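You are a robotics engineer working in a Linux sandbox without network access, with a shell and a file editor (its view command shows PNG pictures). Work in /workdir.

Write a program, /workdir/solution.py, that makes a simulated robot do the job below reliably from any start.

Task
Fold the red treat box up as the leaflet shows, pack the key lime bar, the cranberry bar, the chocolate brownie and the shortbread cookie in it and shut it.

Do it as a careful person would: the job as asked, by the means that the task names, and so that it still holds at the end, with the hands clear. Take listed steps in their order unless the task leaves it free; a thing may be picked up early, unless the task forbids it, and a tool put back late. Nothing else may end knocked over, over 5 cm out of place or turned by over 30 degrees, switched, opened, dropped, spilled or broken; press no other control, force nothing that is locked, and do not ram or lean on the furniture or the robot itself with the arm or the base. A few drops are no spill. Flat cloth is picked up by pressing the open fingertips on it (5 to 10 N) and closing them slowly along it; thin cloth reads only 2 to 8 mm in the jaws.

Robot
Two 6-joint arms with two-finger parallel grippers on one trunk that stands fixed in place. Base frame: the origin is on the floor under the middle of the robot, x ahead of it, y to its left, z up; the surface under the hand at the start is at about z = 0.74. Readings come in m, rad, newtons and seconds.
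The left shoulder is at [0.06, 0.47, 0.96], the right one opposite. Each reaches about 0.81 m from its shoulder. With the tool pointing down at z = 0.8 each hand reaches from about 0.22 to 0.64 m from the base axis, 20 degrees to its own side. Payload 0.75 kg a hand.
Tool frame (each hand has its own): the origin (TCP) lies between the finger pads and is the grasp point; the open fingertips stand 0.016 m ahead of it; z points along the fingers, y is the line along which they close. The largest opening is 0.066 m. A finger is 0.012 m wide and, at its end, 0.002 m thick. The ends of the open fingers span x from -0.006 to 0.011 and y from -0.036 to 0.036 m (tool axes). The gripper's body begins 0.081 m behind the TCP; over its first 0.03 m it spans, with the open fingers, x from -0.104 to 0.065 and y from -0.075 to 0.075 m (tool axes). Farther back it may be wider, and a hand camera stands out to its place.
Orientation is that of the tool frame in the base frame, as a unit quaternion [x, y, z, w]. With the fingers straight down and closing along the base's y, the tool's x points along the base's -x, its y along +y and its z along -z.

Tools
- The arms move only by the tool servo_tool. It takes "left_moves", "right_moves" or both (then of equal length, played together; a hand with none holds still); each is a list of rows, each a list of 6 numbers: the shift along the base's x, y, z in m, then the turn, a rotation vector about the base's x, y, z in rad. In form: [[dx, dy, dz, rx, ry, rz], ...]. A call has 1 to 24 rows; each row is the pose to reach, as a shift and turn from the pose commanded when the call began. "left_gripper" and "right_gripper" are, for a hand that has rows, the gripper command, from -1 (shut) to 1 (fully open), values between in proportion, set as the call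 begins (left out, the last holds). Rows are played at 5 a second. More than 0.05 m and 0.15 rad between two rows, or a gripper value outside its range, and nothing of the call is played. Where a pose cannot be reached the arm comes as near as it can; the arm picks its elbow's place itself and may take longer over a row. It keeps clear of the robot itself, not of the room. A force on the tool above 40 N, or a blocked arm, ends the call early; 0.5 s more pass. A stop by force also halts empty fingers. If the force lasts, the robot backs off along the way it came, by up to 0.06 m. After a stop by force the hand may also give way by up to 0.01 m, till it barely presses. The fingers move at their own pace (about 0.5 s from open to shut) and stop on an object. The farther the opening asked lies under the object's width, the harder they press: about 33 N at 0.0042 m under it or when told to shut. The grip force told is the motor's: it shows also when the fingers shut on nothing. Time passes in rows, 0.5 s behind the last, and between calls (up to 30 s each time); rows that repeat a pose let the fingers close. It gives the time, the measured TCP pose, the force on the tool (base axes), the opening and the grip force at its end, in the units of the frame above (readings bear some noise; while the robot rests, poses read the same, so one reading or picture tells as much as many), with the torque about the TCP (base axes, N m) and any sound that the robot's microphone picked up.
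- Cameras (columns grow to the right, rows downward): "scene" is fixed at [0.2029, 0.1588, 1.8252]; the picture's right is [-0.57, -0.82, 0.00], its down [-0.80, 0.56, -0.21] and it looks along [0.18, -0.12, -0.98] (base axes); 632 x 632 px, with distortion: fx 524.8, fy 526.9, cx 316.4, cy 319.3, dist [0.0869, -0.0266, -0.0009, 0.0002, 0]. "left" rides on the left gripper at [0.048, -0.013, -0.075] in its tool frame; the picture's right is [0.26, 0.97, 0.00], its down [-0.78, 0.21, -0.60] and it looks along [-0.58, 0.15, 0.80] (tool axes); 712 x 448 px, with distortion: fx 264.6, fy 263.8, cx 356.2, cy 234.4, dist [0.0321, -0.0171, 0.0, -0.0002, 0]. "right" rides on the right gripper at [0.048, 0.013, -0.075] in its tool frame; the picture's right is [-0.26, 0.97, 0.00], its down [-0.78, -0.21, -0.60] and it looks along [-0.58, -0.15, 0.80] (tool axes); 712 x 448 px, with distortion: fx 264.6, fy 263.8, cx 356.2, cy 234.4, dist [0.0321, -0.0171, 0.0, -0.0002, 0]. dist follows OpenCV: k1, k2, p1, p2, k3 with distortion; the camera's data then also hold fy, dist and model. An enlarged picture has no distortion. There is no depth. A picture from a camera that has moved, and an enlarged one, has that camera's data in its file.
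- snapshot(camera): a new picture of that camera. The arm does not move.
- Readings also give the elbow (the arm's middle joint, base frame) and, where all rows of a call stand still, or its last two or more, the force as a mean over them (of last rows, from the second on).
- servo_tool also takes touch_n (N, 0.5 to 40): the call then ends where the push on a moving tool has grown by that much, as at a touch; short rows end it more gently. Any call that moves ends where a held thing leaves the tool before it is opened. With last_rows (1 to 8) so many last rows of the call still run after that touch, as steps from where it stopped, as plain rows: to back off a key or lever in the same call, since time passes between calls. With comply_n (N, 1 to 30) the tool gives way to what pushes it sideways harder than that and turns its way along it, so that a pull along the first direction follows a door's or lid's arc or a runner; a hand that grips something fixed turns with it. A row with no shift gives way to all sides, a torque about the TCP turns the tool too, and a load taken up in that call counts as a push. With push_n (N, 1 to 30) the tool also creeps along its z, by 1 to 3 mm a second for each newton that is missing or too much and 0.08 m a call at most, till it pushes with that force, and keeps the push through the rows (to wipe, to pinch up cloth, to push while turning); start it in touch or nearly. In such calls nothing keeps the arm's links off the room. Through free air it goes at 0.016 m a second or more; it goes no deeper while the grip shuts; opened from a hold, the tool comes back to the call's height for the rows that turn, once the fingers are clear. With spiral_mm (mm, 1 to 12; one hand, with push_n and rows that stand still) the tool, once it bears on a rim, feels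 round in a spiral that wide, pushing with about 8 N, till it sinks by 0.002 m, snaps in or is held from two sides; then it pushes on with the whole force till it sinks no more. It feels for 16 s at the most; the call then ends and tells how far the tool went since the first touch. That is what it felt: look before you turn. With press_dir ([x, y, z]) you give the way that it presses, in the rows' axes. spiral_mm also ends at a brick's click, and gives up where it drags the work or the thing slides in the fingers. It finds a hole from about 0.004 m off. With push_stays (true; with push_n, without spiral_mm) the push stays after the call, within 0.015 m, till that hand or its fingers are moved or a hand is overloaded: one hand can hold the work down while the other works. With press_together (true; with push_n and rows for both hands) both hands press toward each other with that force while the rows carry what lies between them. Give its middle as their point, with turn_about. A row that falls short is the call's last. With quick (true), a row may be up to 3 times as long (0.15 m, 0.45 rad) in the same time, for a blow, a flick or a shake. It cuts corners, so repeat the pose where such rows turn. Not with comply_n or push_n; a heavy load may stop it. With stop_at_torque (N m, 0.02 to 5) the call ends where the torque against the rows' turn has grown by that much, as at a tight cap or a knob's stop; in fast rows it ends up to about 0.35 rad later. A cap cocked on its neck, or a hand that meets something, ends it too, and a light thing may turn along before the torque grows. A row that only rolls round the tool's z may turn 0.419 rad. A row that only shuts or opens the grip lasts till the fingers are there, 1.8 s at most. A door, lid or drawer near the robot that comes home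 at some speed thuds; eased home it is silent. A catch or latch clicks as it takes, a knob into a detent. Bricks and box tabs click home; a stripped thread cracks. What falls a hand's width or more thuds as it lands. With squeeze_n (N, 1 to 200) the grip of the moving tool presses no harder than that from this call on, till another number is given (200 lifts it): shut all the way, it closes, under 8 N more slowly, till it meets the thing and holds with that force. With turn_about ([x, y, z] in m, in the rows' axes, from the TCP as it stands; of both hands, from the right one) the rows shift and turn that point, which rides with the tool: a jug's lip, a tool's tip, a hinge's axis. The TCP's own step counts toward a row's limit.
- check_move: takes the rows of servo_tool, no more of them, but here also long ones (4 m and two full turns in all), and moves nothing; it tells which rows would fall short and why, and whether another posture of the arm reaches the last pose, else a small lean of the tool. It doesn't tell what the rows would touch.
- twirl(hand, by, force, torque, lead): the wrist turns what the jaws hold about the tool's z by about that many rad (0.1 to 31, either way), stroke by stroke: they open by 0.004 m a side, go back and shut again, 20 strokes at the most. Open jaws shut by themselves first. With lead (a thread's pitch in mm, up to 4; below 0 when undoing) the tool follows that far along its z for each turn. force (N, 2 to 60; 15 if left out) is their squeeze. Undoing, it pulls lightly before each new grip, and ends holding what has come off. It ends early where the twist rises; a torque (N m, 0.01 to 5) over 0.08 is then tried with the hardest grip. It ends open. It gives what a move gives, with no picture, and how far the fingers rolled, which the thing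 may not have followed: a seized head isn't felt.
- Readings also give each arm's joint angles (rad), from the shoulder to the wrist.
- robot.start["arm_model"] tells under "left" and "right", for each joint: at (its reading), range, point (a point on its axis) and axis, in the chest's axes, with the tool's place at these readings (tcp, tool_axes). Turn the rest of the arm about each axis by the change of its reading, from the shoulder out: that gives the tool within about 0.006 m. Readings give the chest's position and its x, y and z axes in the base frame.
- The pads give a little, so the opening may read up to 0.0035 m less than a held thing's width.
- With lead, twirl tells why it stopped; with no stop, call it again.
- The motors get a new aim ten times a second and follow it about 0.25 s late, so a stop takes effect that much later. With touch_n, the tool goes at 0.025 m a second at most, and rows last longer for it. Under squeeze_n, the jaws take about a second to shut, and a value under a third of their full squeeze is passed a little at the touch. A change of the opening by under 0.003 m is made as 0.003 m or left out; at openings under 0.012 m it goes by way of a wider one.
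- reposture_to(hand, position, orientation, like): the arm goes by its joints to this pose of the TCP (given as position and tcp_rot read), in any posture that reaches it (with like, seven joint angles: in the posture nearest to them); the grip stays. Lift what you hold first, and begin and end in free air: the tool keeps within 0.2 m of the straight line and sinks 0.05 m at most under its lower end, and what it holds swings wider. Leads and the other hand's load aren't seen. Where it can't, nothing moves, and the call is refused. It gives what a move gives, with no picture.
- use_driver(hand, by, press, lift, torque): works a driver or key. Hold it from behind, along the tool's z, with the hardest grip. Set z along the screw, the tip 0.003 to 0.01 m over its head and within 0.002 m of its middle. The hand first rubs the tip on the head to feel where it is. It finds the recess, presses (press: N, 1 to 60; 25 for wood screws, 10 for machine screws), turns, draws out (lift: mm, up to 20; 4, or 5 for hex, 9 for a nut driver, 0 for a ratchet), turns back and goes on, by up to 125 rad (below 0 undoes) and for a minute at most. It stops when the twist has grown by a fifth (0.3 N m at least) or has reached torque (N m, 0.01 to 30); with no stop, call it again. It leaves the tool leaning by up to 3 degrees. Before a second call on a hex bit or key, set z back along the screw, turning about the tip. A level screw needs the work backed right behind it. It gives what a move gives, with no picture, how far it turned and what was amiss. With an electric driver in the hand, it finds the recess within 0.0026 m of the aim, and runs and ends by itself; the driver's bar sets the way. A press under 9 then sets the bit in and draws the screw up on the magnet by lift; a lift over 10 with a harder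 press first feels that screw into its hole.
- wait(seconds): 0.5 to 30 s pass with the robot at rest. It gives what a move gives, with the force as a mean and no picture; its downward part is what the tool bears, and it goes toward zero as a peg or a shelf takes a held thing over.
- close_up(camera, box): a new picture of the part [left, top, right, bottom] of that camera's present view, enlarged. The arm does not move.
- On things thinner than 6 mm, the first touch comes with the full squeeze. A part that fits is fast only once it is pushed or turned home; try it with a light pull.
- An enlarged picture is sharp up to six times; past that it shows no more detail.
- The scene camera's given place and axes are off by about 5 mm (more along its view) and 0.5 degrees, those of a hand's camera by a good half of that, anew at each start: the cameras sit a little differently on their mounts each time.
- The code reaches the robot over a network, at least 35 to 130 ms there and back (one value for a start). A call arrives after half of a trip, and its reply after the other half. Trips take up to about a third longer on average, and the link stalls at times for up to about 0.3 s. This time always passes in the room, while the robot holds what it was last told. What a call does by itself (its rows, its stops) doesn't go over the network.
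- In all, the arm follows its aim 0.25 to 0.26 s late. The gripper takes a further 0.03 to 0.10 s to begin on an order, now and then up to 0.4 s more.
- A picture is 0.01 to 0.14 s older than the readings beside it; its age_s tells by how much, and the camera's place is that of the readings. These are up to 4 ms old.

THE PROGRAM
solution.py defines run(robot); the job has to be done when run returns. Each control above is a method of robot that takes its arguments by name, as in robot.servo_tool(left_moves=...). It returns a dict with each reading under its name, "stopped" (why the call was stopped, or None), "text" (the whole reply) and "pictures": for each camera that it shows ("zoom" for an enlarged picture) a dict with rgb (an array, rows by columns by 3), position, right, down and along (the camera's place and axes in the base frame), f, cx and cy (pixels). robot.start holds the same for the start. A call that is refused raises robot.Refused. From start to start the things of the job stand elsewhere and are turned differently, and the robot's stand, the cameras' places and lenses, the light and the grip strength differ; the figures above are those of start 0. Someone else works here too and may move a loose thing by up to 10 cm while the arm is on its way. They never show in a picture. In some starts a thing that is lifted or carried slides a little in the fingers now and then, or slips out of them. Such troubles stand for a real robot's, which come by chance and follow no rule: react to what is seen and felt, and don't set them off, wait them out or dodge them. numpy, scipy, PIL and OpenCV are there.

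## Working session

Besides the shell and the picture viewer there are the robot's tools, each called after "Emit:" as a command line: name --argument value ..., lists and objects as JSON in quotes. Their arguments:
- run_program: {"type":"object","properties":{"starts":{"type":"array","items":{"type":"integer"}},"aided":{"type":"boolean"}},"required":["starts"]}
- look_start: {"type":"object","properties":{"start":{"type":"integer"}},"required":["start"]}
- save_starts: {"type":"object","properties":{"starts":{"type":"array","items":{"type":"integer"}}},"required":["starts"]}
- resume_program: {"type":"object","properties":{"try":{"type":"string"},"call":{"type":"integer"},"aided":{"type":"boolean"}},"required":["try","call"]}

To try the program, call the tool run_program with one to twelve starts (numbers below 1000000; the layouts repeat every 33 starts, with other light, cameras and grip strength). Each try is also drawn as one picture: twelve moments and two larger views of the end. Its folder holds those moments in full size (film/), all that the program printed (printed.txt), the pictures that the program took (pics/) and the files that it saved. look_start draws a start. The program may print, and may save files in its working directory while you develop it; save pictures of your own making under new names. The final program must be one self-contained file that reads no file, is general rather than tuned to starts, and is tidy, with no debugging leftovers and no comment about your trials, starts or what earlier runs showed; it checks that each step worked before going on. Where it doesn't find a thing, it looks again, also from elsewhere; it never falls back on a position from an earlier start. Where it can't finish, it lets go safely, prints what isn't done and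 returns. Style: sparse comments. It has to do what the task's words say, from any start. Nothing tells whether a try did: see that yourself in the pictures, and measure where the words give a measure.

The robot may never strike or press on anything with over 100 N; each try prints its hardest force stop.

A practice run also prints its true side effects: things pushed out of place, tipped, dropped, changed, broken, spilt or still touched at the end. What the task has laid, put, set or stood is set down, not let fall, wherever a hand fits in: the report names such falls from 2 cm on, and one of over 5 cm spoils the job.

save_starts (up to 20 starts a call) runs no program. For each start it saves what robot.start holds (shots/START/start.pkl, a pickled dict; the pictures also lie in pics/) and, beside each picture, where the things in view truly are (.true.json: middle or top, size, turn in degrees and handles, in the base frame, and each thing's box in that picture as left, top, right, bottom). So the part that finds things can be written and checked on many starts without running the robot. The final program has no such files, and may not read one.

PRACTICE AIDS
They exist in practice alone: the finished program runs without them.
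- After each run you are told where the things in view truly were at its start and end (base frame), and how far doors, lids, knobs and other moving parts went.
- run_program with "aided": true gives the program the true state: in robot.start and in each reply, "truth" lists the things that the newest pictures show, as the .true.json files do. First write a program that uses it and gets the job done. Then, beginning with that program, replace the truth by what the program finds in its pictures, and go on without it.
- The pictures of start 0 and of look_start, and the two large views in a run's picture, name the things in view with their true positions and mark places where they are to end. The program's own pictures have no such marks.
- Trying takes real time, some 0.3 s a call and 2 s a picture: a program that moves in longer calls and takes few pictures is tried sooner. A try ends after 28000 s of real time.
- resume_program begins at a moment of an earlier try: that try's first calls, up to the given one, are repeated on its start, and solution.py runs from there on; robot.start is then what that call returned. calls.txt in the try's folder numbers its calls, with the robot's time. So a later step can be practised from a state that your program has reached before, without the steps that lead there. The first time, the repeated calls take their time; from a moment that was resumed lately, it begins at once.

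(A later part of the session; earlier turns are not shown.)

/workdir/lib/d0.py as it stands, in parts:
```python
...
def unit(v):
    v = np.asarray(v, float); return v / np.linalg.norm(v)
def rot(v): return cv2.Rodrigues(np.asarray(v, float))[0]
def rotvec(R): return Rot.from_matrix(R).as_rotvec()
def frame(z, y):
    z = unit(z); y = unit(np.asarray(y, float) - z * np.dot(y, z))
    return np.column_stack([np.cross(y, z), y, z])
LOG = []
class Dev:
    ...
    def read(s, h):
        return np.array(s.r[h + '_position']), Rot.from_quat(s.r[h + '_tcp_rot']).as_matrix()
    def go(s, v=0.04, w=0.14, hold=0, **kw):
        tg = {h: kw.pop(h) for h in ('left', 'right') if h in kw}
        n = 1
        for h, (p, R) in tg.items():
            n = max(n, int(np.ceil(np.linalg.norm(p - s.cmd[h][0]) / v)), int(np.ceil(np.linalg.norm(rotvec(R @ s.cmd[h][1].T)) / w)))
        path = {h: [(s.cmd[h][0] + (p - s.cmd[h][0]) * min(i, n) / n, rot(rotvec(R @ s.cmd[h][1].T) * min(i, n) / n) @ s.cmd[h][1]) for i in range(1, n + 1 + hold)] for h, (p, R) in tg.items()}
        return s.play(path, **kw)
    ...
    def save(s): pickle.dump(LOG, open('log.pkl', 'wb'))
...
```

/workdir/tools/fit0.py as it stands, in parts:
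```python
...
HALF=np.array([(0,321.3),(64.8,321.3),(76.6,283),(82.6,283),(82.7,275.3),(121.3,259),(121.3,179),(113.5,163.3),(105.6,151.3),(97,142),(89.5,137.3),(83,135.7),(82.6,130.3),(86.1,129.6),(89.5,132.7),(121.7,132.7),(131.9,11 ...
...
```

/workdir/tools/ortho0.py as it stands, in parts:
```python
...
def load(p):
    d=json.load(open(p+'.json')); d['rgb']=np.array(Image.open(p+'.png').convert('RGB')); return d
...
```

View /workdir/view/a.png

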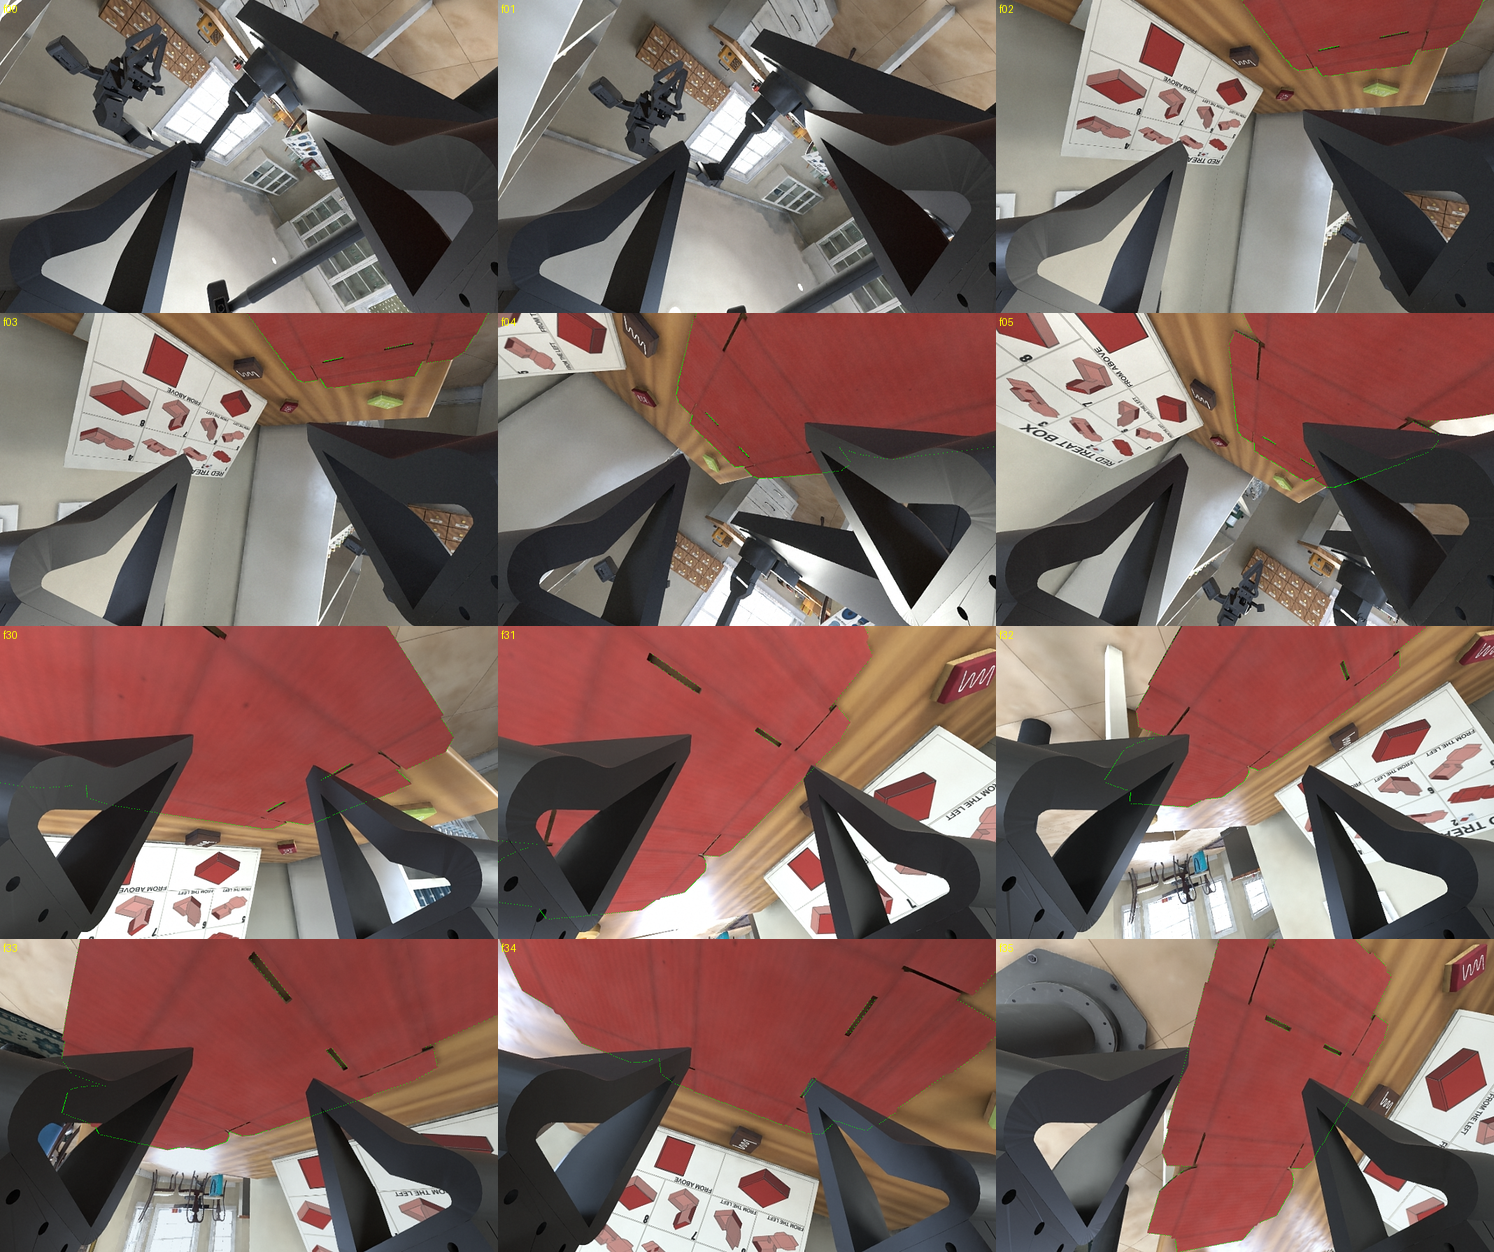

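```bash
cd /workdir; cat > tools/kin0.py <<'EOF'
import sys; sys.path.insert(0,'lib')
from d0 import *
from scipy.optimize import least_squares
IDX=[0,1,3,4,5,6]
class Kin:
    def __init__(s,m):
        s.at=np.array(m['at'])[IDX]; s.pt=np.array(m['point'])[IDX]+[0,0,0.96]; s.ax=np.array([unit(m['axis'][i]) for i in IDX]); s.rng=np.array(m['range'])[IDX]
        s.p=np.array(m['tcp'])+[0,0,0.96]; U,_,V=np.linalg.svd(np.array(m['tool_axes']).T); s.R=U@V
    def fk(s,q,full=False):
        R=np.eye(3); t=np.zeros(3); A=[];P=[]
        for i in range(6):
            A.append(R@s.ax[i]); P.append(R@s.pt[i]+t)
            Ri=rot(s.ax[i]*(q[i]-s.at[i])); t=t+R@(s.pt[i]-Ri@s.pt[i]); R=R@Ri
        p=R@s.p+t
        if full: A=np.array(A);P=np.array(P); return p,R@s.R,np.vstack([np.cross(A,p-P).T,A.T]),A,P
        return p,R@s.R
    def grav(s,q):
        p,R,J,A,P=s.fk(q,True)
        ms=[(1,(P[1]+P[2])/2,0.8),(2,(P[2]+P[4])/2,0.75),(5,p-R[:,2]*0.11-R[:,0]*0.01,0.8)]
        return np.array([sum(A[j]@np.cross(c-P[j],[0,0,-9.81*m]) for l,c,m in ms if l>=j) for j in range(6)])
if __name__=='__main__':
    D,am=pickle.load(open(sys.argv[1]+'/fit.pkl','rb'))
    for h in ('right','left'):
        K=Kin(am[h]); E=[d for d in D if d['h']==h and d['n']>160]
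        prev=None
        for d in D:
            if d['h']==h:
                q=d['q'][IDX]; d['sg']=np.zeros(6) if prev is None else np.tanh((q-prev)/0.01); prev=q
        print(h,'fk vs reading',np.abs([np.r_[K.fk(d['q'][IDX])[0]-d['pr'],rotvec(K.fk(d['q'][IDX])[1]@d['Rr'].T)] for d in E]).max(0))
        for d in E: d['g']=K.grav(d['q'][IDX])
        for mode in (0,1,2,3,4):
            def res(x):
                out=[]
                for d in E:
                    q=d['q'][IDX]; p0,R0=K.fk(q); dq=x[:6]+(mode in(1,3,4))*x[12:18]*d['g']+(mode in(2,3))*x[18:24]*d['sg']+(mode==4)*x[18:24]*np.tanh(d['g']/0.05)
                    p1,R1=K.fk(q+dq); pc=R0.T@(d['p0']-p0)+x[6:9]; Rc=rot(x[9:12])@R0.T@d['R0']
                    Rb=rot([0,0,x[26]]); pm=Rb@(d['p']-[0.435,0.116,0])+[0.435+x[24],0.116+x[25],0]; Rm=Rb@d['R']
                    out.append(np.r_[(p1+R1@pc-pm)/(d['cov'][:3]+0.0005),rotvec(R1@Rc@Rm.T)/(d['cov'][3:]+0.003)])
                return np.r_[np.ravel(out),x[:6]/0.05,x[6:9]/0.003,x[9:12]/0.005,x[12:18]/0.05,x[18:24]/0.02,x[24:26]/0.0005,x[26]/0.004]
            o=least_squares(res,np.zeros(27),loss='soft_l1'); x=o.x; r=o.fun[:6*len(E)].reshape(-1,6)
            print(mode,round(o.cost,1),'rms',r.std(0).round(2),'\n   off',np.degrees(x[:6]).round(2),'cam',(x[6:9]*1000).round(1),np.degrees(x[9:12]).round(2),'\n   comp',np.degrees(x[12:18]).round(2),'bl',np.degrees(x[18:24]).round(2),(x[24:]*1000).round(1))
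EOF
python tools/kin0.py runs/004_start13
```

```text
right fk vs reading [0.0008 0.0007 0.0008 0.002  0.0026 0.0023]
0 34.8 rms [0.91 1.41 1.53 0.4  0.66 0.52] 
   off [-0.32  0.28 -0.14  0.74  0.21 -3.81] cam [-0.1  1.6  0.3] [-0.21 -0.23 -0.04] 
   comp [-0.  0. -0.  0. -0. -0.] bl [-0.  0.  0. -0. -0. -0.] [ 0.2  0.3 -0.1]
1 32.2 rms [0.95 1.37 1.35 0.46 0.62 0.46] 
   off [-0.34 -0.07 -0.51  0.71  0.19 -3.82] cam [-0.   1.7  0.7] [-0.27 -0.22 -0.04] 
   comp [ 0.    0.03  0.15 -0.29 -0.09  0.41] bl [ 0.  0.  0. -0.  0. -0.] [ 0.1  0.2 -0.2]
2 32.3 rms [0.92 1.38 1.45 0.5  0.69 0.46] 
   off [-0.33  0.2  -0.05  0.78  0.2  -3.87] cam [0.1 1.5 0.5] [-0.24 -0.2  -0.04] 
   comp [ 0.  0.  0.  0. -0. -0.] bl [ 0.02  0.   -0.07  0.01 -0.   -0.04] [ 0.1  0.2 -0.1]
3 31.1 rms [0.94 1.38 1.33 0.49 0.63 0.46] 
   off [-0.34 -0.09 -0.25  0.77  0.18 -3.85] cam [0.1 1.6 0.8] [-0.26 -0.21 -0.04] 
   comp [-0.    0.03  0.08 -0.15 -0.08  0.92] bl [ 0.02 -0.02 -0.05  0.02 -0.   -0.03] [ 0.1  0.1 -0.2]
4 32.1 rms [0.94 1.37 1.35 0.45 0.62 0.47] 
   off [-0.34 -0.06 -0.44  0.69  0.19 -3.81] cam [-0.   1.7  0.8] [-0.27 -0.21 -0.04] 
   comp [-0.    0.03  0.15 -0.2  -0.16 -0.  ] bl [ 0.   -0.01 -0.07 -0.05  0.02  0.04] [ 0.1  0.2 -0.2]
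left fk vs reading [0.0007 0.0004 0.0007 0.002  0.0023 0.0026]
0 184.5 rms [4.08 3.23 4.98 2.32 1.55 1.27] 
   off [ 0.84  0.03 -0.05 -1.83 -3.1   2.25] cam [-0.2 -0.7  0.8] [ 0.31 -0.07 -0.02] 
   comp [ 0.  0.  0.  0. -0.  0.] bl [-0. -0. -0.  0. -0. -0.] [ 8.6 -0.4 -4.4]
1 179.6 rms [4.14 3.26 4.97 2.29 1.28 1.32] 
   off [ 0.9  -0.05 -0.19 -1.83 -3.1   2.23] cam [-0.2 -0.7  0.9] [ 0.29 -0.14 -0.02] 
   comp [-0.   -0.    0.09  0.7   0.27 -3.83] bl [-0. -0.  0. -0. -0.  0.] [ 7.7 -0.4 -6. ]
2 182.8 rms [4.   3.23 4.99 2.28 1.6  1.21] 
   off [ 0.87 -0.01 -0.01 -1.85 -3.1   2.26] cam [-0.1 -0.7  0.9] [ 0.31 -0.07 -0.02] 
   comp [-0.  0.  0. -0. -0. -0.] bl [ 0.02 -0.    0.01 -0.06  0.04 -0.04] [ 8.3 -0.4 -5. ]
3 177.9 rms [4.06 3.23 5.01 2.23 1.27 1.28] 
   off [ 0.95 -0.16 -0.09 -1.85 -3.1   2.25] cam [-0.2 -0.6  1. ] [ 0.29 -0.16 -0.02] 
   comp [-0.    0.01  0.08  0.69  0.44 -4.69] bl [ 0.03 -0.01  0.03 -0.04  0.06  0.03] [ 7.3 -0.4 -6.8]
4 176.3 rms [4.17 3.14 4.99 2.27 1.15 1.29] 
   off [ 0.94 -0.08 -0.07 -1.85 -3.1   2.26] cam [-0.2 -0.8  0.9] [ 0.32 -0.16 -0.02] 
   comp [ 0.   -0.    0.09  0.41  1.6  -0.34] bl [ 0.   -0.01 -0.01  0.05 -0.28 -0.28] [ 7.3 -0.4 -6.6]
```

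```bash
cd /workdir; cat > tools/kin1.py <<'EOF'
import sys; sys.path.insert(0,'tools')
from kin0 import *
D,am=pickle.load(open(sys.argv[1]+'/fit.pkl','rb'))
for h in ('right','left'):
    K=Kin(am[h]); E=[d for d in D if d['h']==h and d['n']>160]
    for d in E: d['g']=K.grav(d['q'][IDX])
    for mode in (0,1,2):
        def res(x,raw=False):
            out=[]
            for d in E:
                q=d['q'][IDX]; p0,R0=K.fk(q); dq=x[:6]+(mode>=1)*x[12:18]*d['g']
                p1,R1,J,A,P=K.fk(q+dq,True); pc=R0.T@(d['p0']-p0)+x[6:9]; Rc=rot(x[9:12])@R0.T@d['R0']
                if mode>=2: p1=p1+x[21]*unit(P[2]-P[1])+x[22]*unit(P[4]-P[2])
                Rb=rot([0,0,x[23]]); pm=Rb@(d['p']-[0.435,0.116,0])+[0.435+x[18],0.116+x[19],x[20]]; Rm=Rb@d['R']
                e=np.r_[p1+R1@pc-pm,rotvec(R1@Rc@Rm.T)]
                out.append(e if raw else e/(d['cov']+np.repeat([0.0005,0.003],3)))
            if raw: return np.array(out)
            return np.r_[np.ravel(out),x[:6]/0.05,x[6:9]/0.003,x[9:12]/0.005,x[12:18]/0.05,x[18:21]/0.01,x[21:23]/0.005,x[23]/0.004]
        o=least_squares(res,np.zeros(24),loss='cauchy'); x=o.x
        print(h,mode,round(o.cost,1),'off',np.degrees(x[:6]).round(2),'cam',(x[6:9]*1000).round(1),np.degrees(x[9:12]).round(2),'\n   comp',np.degrees(x[12:18]).round(2),(x[18:]*1000).round(1))
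    for d,e in zip(E,res(x,True)): print('   ',d['n'],d['q'][IDX].round(1),(e[:3]*1000).round(1),np.degrees(e[3:]).round(1))
EOF
python tools/kin1.py runs/004_start13
```

```text
right 0 23.3 off [-0.25  0.37 -0.26  0.74  0.2  -3.77] cam [-0.1  1.7  0.6] [-0.22 -0.19 -0.03] 
   comp [ 0. -0. -0. -0. -0. -0.] [ 0.1  1.1 -0.4  0.   0.   0. ]
right 1 22.0 off [-0.28  0.16 -0.84  0.68  0.21 -3.78] cam [-0.1  1.7  0.5] [-0.27 -0.19 -0.03] 
   comp [ 0.    0.01  0.21 -0.34 -0.09  0.37] [-0.1  0.7  0.1  0.   0.   0. ]
right 2 21.8 off [-0.28  0.45 -0.98  0.66  0.22 -3.77] cam [-0.   1.6  0.5] [-0.26 -0.19 -0.03] 
   comp [ 0.   -0.02  0.23 -0.37 -0.11  0.23] [ 0.   0.7  1.2  1.  -1.   0. ]
    205 [ 0.8  0.2  2.   2.6  0.  -3. ] [-0.3 -0.3  0.6] [-0.1 -0.  -0.1]
    202 [ 0.8  0.2  2.   2.6  0.  -3. ] [-0.6 -0.2  0.4] [-0.1 -0.  -0.1]
    244 [ 0.6  0.4  1.8  1.1  0.5 -2.7] [0.1 2.2 0.5] [-0.1  0.1 -0.1]
    212 [ 0.7  0.3  2.   1.9  0.2 -3. ] [ 2.6  3.2 -1.5] [0.1 0.1 0.2]
    190 [ 0.8  0.3  1.7  0.1  1.  -3. ] [-0.9 -0.   0.5] [-0.1 -0.2  0. ]
    283 [ 0.8  0.3  2.   0.2  0.2 -1.1] [-0.  -0.8 -0.1] [ 0.1 -0.1 -0.1]
    168 [ 0.7  0.5  1.4  0.1  0.7 -0.5] [0.2 1.3 0.2] [-0.3  0.  -0. ]
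    199 [ 1.   0.4  1.8 -1.8  0.2  1.2] [-0.2 -0.7 -1.1] [ 0.1 -0.1 -0. ]
    343 [ 0.4  0.8  1.1  0.6  1.  -3. ] [ 0.6 -0.3 -0.4] [-0.   0.   0.1]
    413 [ 0.3  1.   0.6  0.6  1.6 -2.9] [-0.5  0.2  1.4] [-0.1 -0.3  0.1]
    341 [ 0.5  0.3  1.9  0.8  0.4 -2.6] [ 0.9 -0.1 -0.2] [0.1 0.1 0. ]
    344 [ 0.4  1.1  0.4  0.7  1.7 -2.9] [-0.2  0.5 -0.7] [ 0.1 -0.   0.2]
    287 [ 0.6  0.8  1.2  0.6  0.7 -2.4] [0.2 0.  0.1] [-0.1 -0.  -0. ]
    226 [ 0.6  0.5  1.9  1.6  0.2 -1.7] [ 0.7 -0.2 -0.2] [ 0.  -0.1 -0.1]
    288 [ 0.4  0.6  1.5  0.6  0.7 -2.4] [-0.8 -0.1  2.5] [-0.1 -0.5 -0. ]
    334 [ 0.5  0.2  1.9  0.8  0.7 -3. ] [ 0.6 -0.4 -0.2] [0.1 0.1 0. ]
    334 [ 0.4  0.6  1.   0.2  1.5 -1.8] [-0.4  0.4  1.2] [-0.1 -0.2  0. ]
    282 [ 0.8  0.4  1.6  0.2  0.6 -2. ] [ 0.1  0.9 -0.1] [-0.1  0.1 -0. ]
left 0 62.1 off [ 0.52 -0.48  0.33 -1.83 -3.11  2.19] cam [-0.5 -0.6 -2.1] [ 0.33  0.01 -0.01] 
   comp [ 0.  0. -0.  0.  0.  0.] [ 9.3  3.   4.9  0.   0.  -0.3]
left 1 58.3 off [ 0.49 -1.06  0.03 -1.84 -3.14  2.18] cam [-0.5 -0.8 -2.2] [ 0.33  0.06 -0.01] 
   comp [-0.    0.06  0.17  0.12 -0.45 -1.06] [ 8.8  3.6  5.5  0.   0.  -0.3]
left 2 57.0 off [ 0.46 -1.21  0.06 -1.85 -3.17  2.16] cam [-0.5 -0.9 -2.7] [ 0.34  0.07 -0.01] 
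   comp [-0.    0.08  0.17  0.09 -0.33 -0.85] [ 8.3  4.5  4.1 -2.2  0.4 -0.3]
    193 [ 1.   0.8  1.3 -0.4  1.2  1.5] [ 0.2 -2.1  0.6] [0.1 0.2 0. ]
    245 [ 0.8  0.5  1.7 -0.4  0.8 -0.2] [-1.1 -0.2  0.5] [ 0.1 -0.1 -0. ]
    273 [ 1.1  0.2  2.  -0.7  0.7  0.5] [-0.2  0.1 -0.5] [-0.1 -0.   0.2]
    239 [ 0.7  0.4  2.   0.2  0.4 -0.6] [-1.1 -0.  -1.3] [ 0.1 -0.6  0.1]
    201 [0.8 0.4 1.7 0.  0.8 0.7] [-0.7  0.5 -0.9] [ 0.  -0.1  0. ]
    380 [ 1.1  0.4  1.7 -0.4  1.2 -0.2] [-0.   0.6 -0.2] [-0.  -0.1 -0. ]
    224 [0.6 0.3 2.  0.3 0.8 0.9] [0.6 0.7 0.3] [-0.2  0.1 -0. ]
    284 [ 0.7  0.4  1.8 -0.1  0.9 -0.2] [ 0.5  0.  -0.1] [-0.  0. -0.]
    174 [ 0.9  0.6  1.6 -0.9  0.5  2.5] [ 0.3 -0.2 -0.1] [-0.   0.1  0. ]
    171 [ 0.8  0.5  1.6 -0.1  1.2  1.1] [ 1.1 -0.2  0.4] [-0.1  0.2  0. ]
    291 [ 0.9  0.4  1.7 -0.1  0.9 -0.5] [-0.2  0.4 -0.1] [-0.1 -0.2 -0.1]
    169 [0.8 0.5 1.6 0.2 0.8 0.5] [-0.4  0.3 -0.6] [ 0.1 -0.  -0. ]
    255 [ 0.8  0.5  1.6 -0.   1.  -1.6] [ 0.4 -0.3  0.2] [ 0.1 -0.1 -0.1]
    222 [ 0.9  0.3  2.3 -1.5  0.5  2.5] [1.2 0.8 0. ] [-0.3 -0.1 -0.1]
    242 [ 0.7  0.4  1.7 -2.8 -0.8  1.2] [ 0.5 -0.4  0.2] [ 0.1  0.1 -0.2]
    336 [ 0.7  0.4  1.7 -2.9 -1.1  2.7] [0.1 0.1 0. ] [-0.1  0.  -0.1]
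    228 [ 0.9  0.4  1.7 -2.9 -0.8  3. ] [-0.4 -0.4 -0.4] [ 0.1 -0.1 -0. ]
    219 [ 0.8  0.4  1.7 -2.9 -0.8  3. ] [-1.1  0.8 -2.1] [-0.1 -0.4 -0.1]
    265 [ 0.8 -0.   2.4 -2.8 -0.6  2. ] [-0.1 -1.   4. ] [0.1 0.3 0.2]
    303 [ 1.   0.3  1.9 -3.1 -1.   2.6] [ 0.1 -0.2  0.7] [-0.  0.  0.]
    200 [ 0.3  0.2  2.5 -1.7 -0.9  1.2] [ 12.7  -7.3 -22.3] [-2.5  0.8 -1. ]
    177 [ 0.6  0.3  2.2 -2.4 -1.   1.7] [ 2.4 -0.3  2.1] [-0.1  0.5 -0. ]
    278 [ 0.7 -0.3  2.9 -1.2 -0.5  1.1] [ -0.4 -10.6   3. ] [0.  0.  0.7]
    413 [ 0.7  0.1  2.2 -3.  -0.8  2.6] [ 0.2 -0.   0.2] [-0.2  0.   0. ]
    270 [ 0.9 -0.1  2.5 -2.6 -0.6  2.4] [-0.6 -1.5  4.6] [0.1 0.4 0.4]
    191 [ 0.4  0.4  2.4 -1.7 -1.   1.1] [-0.4  1.6  6.2] [0.2 0.3 0.3]
    322 [ 0.6 -0.   2.4 -2.4 -0.4  2.3] [ 0.1  0.1 -0.9] [-0.2 -0.2 -0.1]
```

```bash
cd /workdir
sed -n '/^IDX/,/^if __name__/p' tools/kin0.py | head -n -1 > lib/k0.py
cat >> lib/k0.py <<'EOF'
    def ik(s,p,R,q):
        q=np.array(q,float)
        for it in range(30):
            p1,R1,J,_,_=s.fk(q,True); e=np.r_[p-p1,rotvec(R@R1.T)]
            if abs(e).max()<1e-5: break
            d=np.linalg.solve(J.T@J+1e-6*np.eye(6),J.T@e); q+=d*min(1,0.4/abs(d).max())
        return q
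EOF
cat > exp/e2.py <<'EOF'
def run(robot):
    d = Dev(robot); rng=np.random.default_rng(1)
    try:
        P={'left':np.array([0.40,0.26,0.88]),'right':np.array([0.40,-0.2,0.88])}; R0={}
        for h,sg in (('left',1),('right',-1)):
            out=unit((P[h]-[0.06,0.47*sg,0])*[1,1,0]); R0[h]=frame(out*0.2-[0,0,1],np.cross([0,0,1],out))
            d.r=robot.reposture_to(hand=h,position=P[h].tolist(),orientation=Rot.from_matrix(R0[h]).as_quat().tolist()); d.cmd[h]=(P[h],R0[h])
            print(h,d.read(h)[0]-P[h],d.r['clock'])
        d.go(left=d.cmd['left'],right=d.cmd['right'],left_gripper=-1,right_gripper=-1)
        for i in range(8):
            T={h:(P[h]+rng.uniform(-1,1,3)*[0.08,0.07,0.06],rot(rng.uniform(-0.3,0.3,3))@R0[h]) for h in P}
            d.go(**T,v=0.03 if i%2 else 0.01)
            d.go(**T)
            u=unit(rng.normal(size=3))
            for k in (0.002,0.004,0.008,0.012):
                d.go(**{h:(T[h][0]+u*k,T[h][1]) for h in P})
        LOG.append(('mark',0))
        T={h:(P[h]*[1,1,0]+[0,0,0.785],R0[h]) for h in P}; d.go(**T)
        h='right'
        for k in range(12):
            d.go(right=(T[h][0]-[0,0,0.02+0.003*k],R0[h])); print('press',(d.cmd[h][0]),d.read(h)[0],d.r['right_force'])
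        d.go(right=T[h]); print('up',d.cmd[h][0],d.read(h)[0],d.r['right_force'])
        d.go(right=(T[h][0]-[0,0,0.05],R0[h]),v=0.004,touch_n=3); print('touch',d.cmd[h][0],d.read(h)[0],d.r['right_force'],d.r['clock'])
        print(d.r['text'][:300])
        d.go(right=d.cmd[h]); print('hold',d.read(h)[0],d.r['right_force'])
        d.go(right=(d.cmd[h][0]+[0,0,0.04],R0[h])); print('up 40',d.read(h)[0],d.r['right_force'])
    finally: d.save()
EOF
cat lib/d0.py lib/k0.py exp/e2.py > solution.py
```

```text
(no output)
```

Emit:
run_program --starts '[13,5,1]'

```text
start 13: the program ran to its end; ended at 73 s after 68 calls; force stops 1, the hardest at 40 N; side effects: none; picture: runs/005_start13/film.png
truly, at the start (base frame, m): red treat box middle [0.435, 0.116, 0.741], turned 176.0 degrees; key lime bar middle [0.416, 0.394, 0.749], turned 129.0 degrees; red treat box inside top [0.435, 0.114, 0.743], turned 176.0 degrees; cranberry bar middle [0.659, 0.356, 0.749], turned 47.0 degrees; chocolate brownie middle [0.645, 0.135, 0.749], turned -11.0 degrees; shortbread cookie middle [0.401, -0.267, 0.749], turned -61.0 degrees; red treat box inner wall middle [0.446, 0.276, 0.741], turned to 0.0 degrees (shut 90.0, open 0.0); red treat box wall top middle [0.444, 0.249, 0.741], turned to -0.0 degrees (shut 90.0, open 0.0); red treat box right back ear middle [0.318, 0.018, 0.741], turned to 0.0 degrees (shut 90.0, open 0.0); red treat box right lid wing middle [0.321, -0.086, 0.741], turned to 0.0 degrees (shut 90.0, open 0.0); red treat box front wall middle [0.442, 0.222, 0.741], turned to -0.0 degrees (shut 90.0, open 0.0); red treat box right front ear middle [0.332, 0.231, 0.741], turned to -0.0 degrees (shut 90.0, open 0.0); red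 treat box lid middle [0.422, -0.09, 0.741], turned to 0.0 degrees (shut 90.0, open 0.0); red treat box back wall middle [0.428, 0.011, 0.741], turned to -0.0 degrees (shut 90.0, open 0.0); red treat box left front ear middle [0.553, 0.216, 0.741], turned to -0.0 degrees (shut 90.0, open 0.0); red treat box right side middle [0.325, 0.123, 0.741], turned to -0.0 degrees (shut 90.0, open 0.0)
truly, at the end (base frame, m): red treat box middle [0.439, 0.12, 0.742], turned 177.0 degrees; key lime bar middle [0.416, 0.394, 0.749], turned 129.0 degrees; red treat box inside top [0.439, 0.118, 0.743], turned 177.0 degrees; cranberry bar middle [0.659, 0.356, 0.749], turned 47.0 degrees; chocolate brownie middle [0.645, 0.135, 0.749], turned -11.0 degrees; shortbread cookie middle [0.401, -0.267, 0.749], turned -61.0 degrees; red treat box wall top middle [0.447, 0.253, 0.742], turned to -0.0 degrees (shut 90.0, open 0.0); red treat box front wall middle [0.445, 0.226, 0.742], turned to -0.0 degrees (shut 90.0, open 0.0); red treat box inner wall middle [0.449, 0.28, 0.742], turned to -0.0 degrees (shut 90.0, open 0.0); red treat box right front ear middle [0.335, 0.234, 0.742], turned to 0.0 degrees (shut 90.0, open 0.0); red treat box lid flap middle [0.421, -0.182, 0.742], turned to -0.2 degrees (shut 90.0, open 0.0); red treat box lid middle [0.427, -0.086, 0.742], turned to 0.0 degrees (shut 90.0, open 0.0); red treat box right side middle [0.329, 0.127, 0.742], turned to 0.0 degrees (shut 90.0, open 0.0); red treat box right lid wing middle [0.326, -0.083, 0.742], turned to 0.0 degrees (shut 90.0, open 0.0); red treat box left front ear middle [0.556, 0.22, 0.742], turned to 0.0 degrees (shut 90.0, open 0.0); red treat box left lid wing middle [0.527, -0.095, 0.742],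 turned to -0.0 degrees (shut 90.0, open 0.0)
truly, parts that move: red treat box inner wall turns from 90 (shut) to 0 (open) degrees: 0 at the start, 0 to 0 on the way, -0 at the end; red treat box wall top turns from 90 (shut) to 0 (open) degrees: -0 at the start, -0 to -0 on the way, -0 at the end; red treat box right back ear turns from 90 (shut) to 0 (open) degrees: 0 at the start, 0 to 0 on the way, 0 at the end; red treat box right lid wing turns from 90 (shut) to 0 (open) degrees: 0 at the start, 0 to 0 on the way, 0 at the end; red treat box front wall turns from 90 (shut) to 0 (open) degrees: -0 at the start, -0 to -0 on the way, -0 at the end; red treat box right front ear turns from 90 (shut) to 0 (open) degrees: -0 at the start, -0 to -0 on the way, 0 at the end; red treat box lid turns from 90 (shut) to 0 (open) degrees: 0 at the start, 0 to 0 on the way, 0 at the end; red treat box back wall turns from 90 (shut) to 0 (open) degrees: -0 at the start, -0 to -0 on the way, -0 at the end
left [-0.0005  0.0021 -0.0024] 1.6
right [-0.0034 -0.0007 -0.0123] 3.7
press [ 0.4   -0.2    0.765] [ 0.3943 -0.1996  0.7609] [-0.2, 1.3, 2.9]
press [ 0.4   -0.2    0.762] [ 0.3944 -0.1996  0.7605] [-3.3, -0.5, 9.1]
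press [ 0.4   -0.2    0.759] [ 0.3946 -0.1993  0.7601] [-5.8, -2.0, 16.1]
press [ 0.4   -0.2    0.756] [ 0.395 -0.199  0.76 ] [-8.6, -5.0, 21.7]
press [ 0.4   -0.2    0.753] [ 0.3958 -0.1986  0.7599] [-11.8, -8.2, 28.3]
press [ 0.4  -0.2   0.75] [ 0.3965 -0.1981  0.7597] [-13.7, -9.8, 32.2]
STOPPED stopped in row 1 (right hand): the force on the tool passed its limit at 40 N (the readings are from after the stop); the commanded pose is now the measured one
press [ 0.4   -0.2    0.747] [ 0.3978 -0.1971  0.7608] [-0.2, -0.9, 0.6]
press [ 0.4   -0.2    0.744] [ 0.3978 -0.1971  0.7607] [-3.5, -3.1, 4.3]
press [ 0.4   -0.2    0.741] [ 0.3983 -0.1967  0.7604] [-6.5, -4.6, 11.4]
press [ 0.4   -0.2    0.738] [ 0.3991 -0.1964  0.7601] [-8.5, -6.9, 17.0]
press [ 0.4   -0.2    0.735] [ 0.3997 -0.1956  0.76  ] [-7.9, -7.6, 21.9]
press [ 0.4   -0.2    0.732] [ 0.4008 -0.1949  0.7601] [-9.4, -9.5, 25.9]
up [ 0.4   -0.2    0.785] [ 0.3944 -0.2001  0.7882] [-0.1, 0.3, -3.7]
STOPPED stopped in row 5 (right hand): the force on the tool changed by as much as was asked; the commanded pose now lies on the row's line, as far along as the tool got
touch [ 0.4   -0.2    0.735] [ 0.396  -0.1987  0.7862] [0.6, 0.5, -2.5] 70.7
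clock: 70.7
left_position: [0.3969, 0.261, 0.7799]
left_tcp_rot: [0.276, 0.956, -0.027, 0.091]
left_force: [1.7, -2.3, -0.1]
left_wrist_torque: [0.03, 0.06, 0.0]
left_gripper_width: 0.0
left_grip_force: 26.0
left_joint angles: [0.553, 0.407, 0.0, 2.068, 0.005, 0.478, -0.014]
left_elbow: [0.208, 0.37
hold [ 0.396  -0.1987  0.7863] [1.6, 0.6, -2.6]
up 40 [ 0.3943 -0.2001  0.8215] [0.0, 0.1, -4.9]

start 5: the program ran to its end; ended at 70 s after 68 calls; force stops 1, the hardest at 40 N; side effects: none; picture: runs/005_start5/film.png
truly, at the start (base frame, m): red treat box middle [0.442, 0.072, 0.741], turned 177.0 degrees; key lime bar middle [0.377, 0.325, 0.749], turned -108.0 degrees; red treat box inside top [0.442, 0.071, 0.743], turned 177.0 degrees; cranberry bar middle [0.671, 0.222, 0.749], turned 104.0 degrees; chocolate brownie middle [0.644, 0.376, 0.749], turned -14.0 degrees; shortbread cookie middle [0.515, -0.324, 0.749], turned -33.0 degrees; red treat box right back ear middle [0.326, -0.027, 0.741], turned to 0.0 degrees (shut 90.0, open 0.0); red treat box right lid wing middle [0.331, -0.132, 0.741], turned to 0.0 degrees (shut 90.0, open 0.0); red treat box right front ear middle [0.337, 0.185, 0.741], turned to -0.0 degrees (shut 90.0, open 0.0); red treat box inner wall middle [0.45, 0.232, 0.741], turned to 0.0 degrees (shut 90.0, open 0.0); red treat box right side middle [0.331, 0.078, 0.741], turned to 0.0 degrees (shut 90.0, open 0.0); red treat box wall top middle [0.449, 0.205, 0.741], turned to -0.0 degrees (shut 90.0, open 0.0); red treat box back wall middle [0.436, -0.033, 0.741], turned to -0.0 degrees (shut 90.0, open 0.0); red treat box lid middle [0.431, -0.134, 0.741], turned to 0.0 degrees (shut 90.0, open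 0.0); red treat box front wall middle [0.448, 0.178, 0.741], turned to -0.0 degrees (shut 90.0, open 0.0); red treat box lid flap middle [0.426, -0.23, 0.741], turned to 0.0 degrees (shut 90.0, open 0.0)
truly, at the end (base frame, m): red treat box middle [0.446, 0.075, 0.742], turned 177.0 degrees; key lime bar middle [0.377, 0.325, 0.749], turned -108.0 degrees; red treat box inside top [0.445, 0.073, 0.743], turned 177.0 degrees; cranberry bar middle [0.671, 0.222, 0.749], turned 104.0 degrees; chocolate brownie middle [0.644, 0.376, 0.749], turned -14.0 degrees; shortbread cookie middle [0.515, -0.324, 0.749], turned -33.0 degrees; red treat box inner wall middle [0.453, 0.235, 0.742], turned to 0.0 degrees (shut 90.0, open 0.0); red treat box wall top middle [0.452, 0.208, 0.742], turned to 0.0 degrees (shut 90.0, open 0.0); red treat box lid flap middle [0.432, -0.227, 0.742], turned to 0.3 degrees (shut 90.0, open 0.0); red treat box right front ear middle [0.34, 0.187, 0.742], turned to 0.0 degrees (shut 90.0, open 0.0); red treat box front wall middle [0.45, 0.181, 0.742], turned to 0.0 degrees (shut 90.0, open 0.0); red treat box lid middle [0.436, -0.131, 0.741], turned to 0.0 degrees (shut 90.0, open 0.0); red treat box right lid wing middle [0.336, -0.13, 0.742], turned to 0.3 degrees (shut 90.0, open 0.0); red treat box left lid wing middle [0.536, -0.139, 0.742], turned to 0.1 degrees (shut 90.0, open 0.0); red treat box left front ear middle [0.561, 0.177, 0.742], turned to 0.0 degrees (shut 90.0, open 0.0); red treat box right side middle [0.335, 0.08, 0.742], turned to 0.0 degrees (shut 90.0, open 0.0)
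truly, parts that move: red treat box right back ear turns from 90 (shut) to 0 (open) degrees: 0 at the start, 0 to 0 on the way, 0 at the end; red treat box right lid wing turns from 90 (shut) to 0 (open) degrees: 0 at the start, 0 to 0.3 on the way, 0.3 at the end; red treat box right front ear turns from 90 (shut) to 0 (open) degrees: -0 at the start, -0 to -0 on the way, 0 at the end; red treat box inner wall turns from 90 (shut) to 0 (open) degrees: 0 at the start, 0 to 0 on the way, 0 at the end; red treat box right side turns from 90 (shut) to 0 (open) degrees: 0 at the start, 0 to 0 on the way, 0 at the end; red treat box wall top turns from 90 (shut) to 0 (open) degrees: -0 at the start, -0 to -0 on the way, 0 at the end; red treat box back wall turns from 90 (shut) to 0 (open) degrees: -0 at the start, -0 to -0 on the way, -0 at the end; red treat box lid turns from 90 (shut) to 0 (open) degrees: 0 at the start, -0.1 to 0 on the way, 0 at the end
left [-0.0001  0.0021 -0.0019] 1.6
right [-0.0035 -0.0008 -0.0127] 3.4
press [ 0.4   -0.2    0.765] [ 0.3974 -0.2012  0.7621] [0.2, 2.2, 6.4]
press [ 0.4   -0.2    0.762] [ 0.3975 -0.2012  0.7618] [-3.2, -1.3, 11.5]
press [ 0.4   -0.2    0.759] [ 0.3978 -0.201   0.7616] [-4.6, -2.4, 19.0]
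press [ 0.4   -0.2    0.756] [ 0.3979 -0.2008  0.7614] [-8.1, -5.9, 22.2]
press [ 0.4   -0.2    0.753] [ 0.3988 -0.2005  0.7615] [-10.2, -6.3, 27.6]
press [ 0.4  -0.2   0.75] [ 0.4001 -0.1993  0.7616] [-9.3, -7.1, 31.6]
press [ 0.4   -0.2    0.747] [ 0.4005 -0.199   0.7615] [-13.8, -9.9, 35.6]
STOPPED stopped in row 1 (right hand): the force on the tool passed its limit at 40 N (the readings are from after the stop); the commanded pose is now the measured one
press [ 0.4   -0.2    0.744] [ 0.4013 -0.1984  0.7627] [-1.9, -2.2, 1.5]
press [ 0.4   -0.2    0.741] [ 0.4014 -0.1983  0.7627] [-1.8, -1.6, 5.0]
press [ 0.4   -0.2    0.738] [ 0.4016 -0.1982  0.7623] [-5.3, -3.6, 10.6]
press [ 0.4   -0.2    0.735] [ 0.4019 -0.1978  0.762 ] [-7.0, -5.9, 17.2]
press [ 0.4   -0.2    0.732] [ 0.4027 -0.197   0.762 ] [-8.4, -7.6, 21.4]
up [ 0.4   -0.2    0.785] [ 0.3971 -0.2024  0.7943] [1.3, -0.4, -4.7]
STOPPED stopped in row 3 (right hand): the force on the tool changed by as much as was asked; the commanded pose now lies on the row's line, as far along as the tool got
touch [ 0.4   -0.2    0.735] [ 0.3982 -0.2014  0.7948] [1.4, 0.7, -0.2] 68.6
clock: 68.6
left_position: [0.396, 0.2613, 0.7819]
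left_tcp_rot: [0.275, 0.957, -0.025, 0.087]
left_force: [-1.0, 0.8, -0.6]
left_wrist_torque: [-0.08, -0.08, -0.01]
left_gripper_width: 0.0
left_grip_force: 25.7
left_joint angles: [0.555, 0.403, 0.0, 2.065, 0.003, 0.492, -0.009]
left_elbow: [0.207, 
hold [ 0.3981 -0.2014  0.7948] [2.2, 0.7, -0.4]
up 40 [ 0.3944 -0.2052  0.8249] [0.1, 0.1, -5.2]

start 1: the program ran to its end; ended at 70 s after 68 calls; force stops 1, the hardest at 40 N; side effects: none; picture: runs/005_start1/film.png
truly, at the start (base frame, m): red treat box middle [0.482, 0.099, 0.741], turned 173.0 degrees; key lime bar middle [0.757, 0.311, 0.749], turned -116.0 degrees; red treat box inside top [0.481, 0.097, 0.743], turned 173.0 degrees; cranberry bar middle [0.415, 0.388, 0.749], turned 131.0 degrees; chocolate brownie middle [0.583, 0.404, 0.749], turned -86.0 degrees; shortbread cookie middle [0.547, -0.317, 0.749], turned 112.0 degrees; red treat box right back ear middle [0.359, 0.008, 0.741], turned to 0.0 degrees (shut 90.0, open 0.0); red treat box right lid wing middle [0.357, -0.097, 0.741], turned to 0.0 degrees (shut 90.0, open 0.0); red treat box back wall middle [0.469, -0.006, 0.741], turned to -0.0 degrees (shut 90.0, open 0.0); red treat box lid middle [0.457, -0.106, 0.741], turned to 0.0 degrees (shut 90.0, open 0.0); red treat box right side middle [0.372, 0.112, 0.741], turned to 0.0 degrees (shut 90.0, open 0.0); red treat box right front ear middle [0.384, 0.219, 0.741], turned to -0.0 degrees (shut 90.0, open 0.0); red treat box lid flap middle [0.446, -0.201, 0.741], turned to 0.0 degrees (shut 90.0, open 0.0); red treat box left lid wing middle [0.557, -0.121, 0.741], turned to 0.0 degrees (shut 90.0, open 0.0); red treat box left back ear middle [0.579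, -0.018, 0.741], turned to 0.0 degrees (shut 90.0, open 0.0); red treat box wall top middle [0.497, 0.231, 0.741], turned to -0.0 degrees (shut 90.0, open 0.0)
truly, at the end (base frame, m): red treat box middle [0.485, 0.103, 0.742], turned 173.0 degrees; key lime bar middle [0.757, 0.311, 0.749], turned -116.0 degrees; red treat box inside top [0.485, 0.101, 0.743], turned 173.0 degrees; cranberry bar middle [0.415, 0.388, 0.749], turned 131.0 degrees; chocolate brownie middle [0.583, 0.404, 0.749], turned -86.0 degrees; shortbread cookie middle [0.547, -0.317, 0.749], turned 112.0 degrees; red treat box right front ear middle [0.388, 0.222, 0.742], turned to -0.0 degrees (shut 90.0, open 0.0); red treat box lid flap middle [0.45, -0.197, 0.742], turned to -0.0 degrees (shut 90.0, open 0.0); red treat box inner wall middle [0.504, 0.262, 0.742], turned to -0.0 degrees (shut 90.0, open 0.0); red treat box wall top middle [0.501, 0.235, 0.742], turned to -0.0 degrees (shut 90.0, open 0.0); red treat box front wall middle [0.498, 0.208, 0.742], turned to 0.0 degrees (shut 90.0, open 0.0); red treat box right lid wing middle [0.361, -0.093, 0.742], turned to 0.2 degrees (shut 90.0, open 0.0); red treat box lid middle [0.461, -0.102, 0.742], turned to 0.0 degrees (shut 90.0, open 0.0); red treat box right side middle [0.375, 0.116, 0.742], turned to 0.1 degrees (shut 90.0, open 0.0); red treat box left lid wing middle [0.561, -0.117, 0.742], turned to -0.0 degrees (shut 90.0, open 0.0); red treat box left front ear middle [0.608, 0.197, 0.742], turned to 0.0 degrees (shut 90.0, open 0.0)
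truly, parts that move: red treat box right back ear turns from 90 (shut) to 0 (open) degrees: 0 at the start, 0 to 0 on the way, 0 at the end; red treat box right lid wing turns from 90 (shut) to 0 (open) degrees: 0 at the start, 0 to 0.2 on the way, 0.2 at the end; red treat box back wall turns from 90 (shut) to 0 (open) degrees: -0 at the start, -0 to -0 on the way, -0 at the end; red treat box lid turns from 90 (shut) to 0 (open) degrees: 0 at the start, 0 to 0 on the way, 0 at the end; red treat box right side turns from 90 (shut) to 0 (open) degrees: 0 at the start, 0 to 0.1 on the way, 0.1 at the end; red treat box right front ear turns from 90 (shut) to 0 (open) degrees: -0 at the start, -0 to -0 on the way, -0 at the end; red treat box lid flap turns from 90 (shut) to 0 (open) degrees: 0 at the start, -0.2 to 0 on the way, -0 at the end; red treat box left lid wing turns from 90 (shut) to 0 (open) degrees: 0 at the start, 0 to 0 on the way, -0 at the end
left [-0.002  -0.0004 -0.0017] 1.7
right [-0.0037 -0.0008 -0.0129] 3.7
press [ 0.4   -0.2    0.765] [ 0.398  -0.1999  0.7609] [-0.2, 0.3, 3.8]
press [ 0.4   -0.2    0.762] [ 0.3981 -0.1998  0.7589] [0.6, 1.0, 4.3]
press [ 0.4   -0.2    0.759] [ 0.3982 -0.1998  0.7586] [-1.4, -0.9, 10.6]
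press [ 0.4   -0.2    0.756] [ 0.3989 -0.1994  0.7586] [-3.3, -2.0, 15.2]
press [ 0.4   -0.2    0.753] [ 0.3995 -0.199   0.7584] [-5.4, -3.3, 22.0]
press [ 0.4  -0.2   0.75] [ 0.4    -0.1985  0.7585] [-7.5, -5.5, 25.5]
press [ 0.4   -0.2    0.747] [ 0.4004 -0.1982  0.7585] [-10.4, -8.4, 30.8]
press [ 0.4   -0.2    0.744] [ 0.4008 -0.198   0.7582] [-15.0, -10.8, 33.3]
STOPPED stopped in row 1 (right hand): the force on the tool passed its limit at 40 N (the readings are from after the stop); the commanded pose is now the measured one
press [ 0.4   -0.2    0.741] [ 0.4024 -0.1967  0.7588] [0.0, -1.5, 0.6]
press [ 0.4   -0.2    0.738] [ 0.4024 -0.1967  0.7589] [-1.1, -1.6, 3.8]
press [ 0.4   -0.2    0.735] [ 0.4034 -0.1962  0.7587] [-2.6, -2.5, 7.9]
press [ 0.4   -0.2    0.732] [ 0.4039 -0.1958  0.7585] [-6.0, -5.0, 14.2]
up [ 0.4   -0.2    0.785] [ 0.3984 -0.1996  0.795 ] [0.5, 1.1, -4.6]
STOPPED stopped in row 3 (right hand): the force on the tool changed by as much as was asked; the commanded pose now lies on the row's line, as far along as the tool got
touch [ 0.4   -0.2    0.735] [ 0.3997 -0.1991  0.7956] [-0.5, -1.1, -0.2] 68.2
clock: 68.2
left_position: [0.3956, 0.2608, 0.7811]
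left_tcp_rot: [0.277, 0.957, -0.025, 0.086]
left_force: [1.8, 0.0, 0.2]
left_wrist_torque: [0.03, 0.04, -0.02]
left_gripper_width: 0.0
left_grip_force: 21.7
left_joint angles: [0.557, 0.405, 0.0, 2.065, 0.003, 0.494, -0.01]
left_elbow: [0.2069, 0.3
hold [ 0.3997 -0.1992  0.7956] [-0.3, 0.9, 0.1]
up 40 [ 0.3958 -0.2018  0.8271] [1.4, -1.1, -4.8]
```

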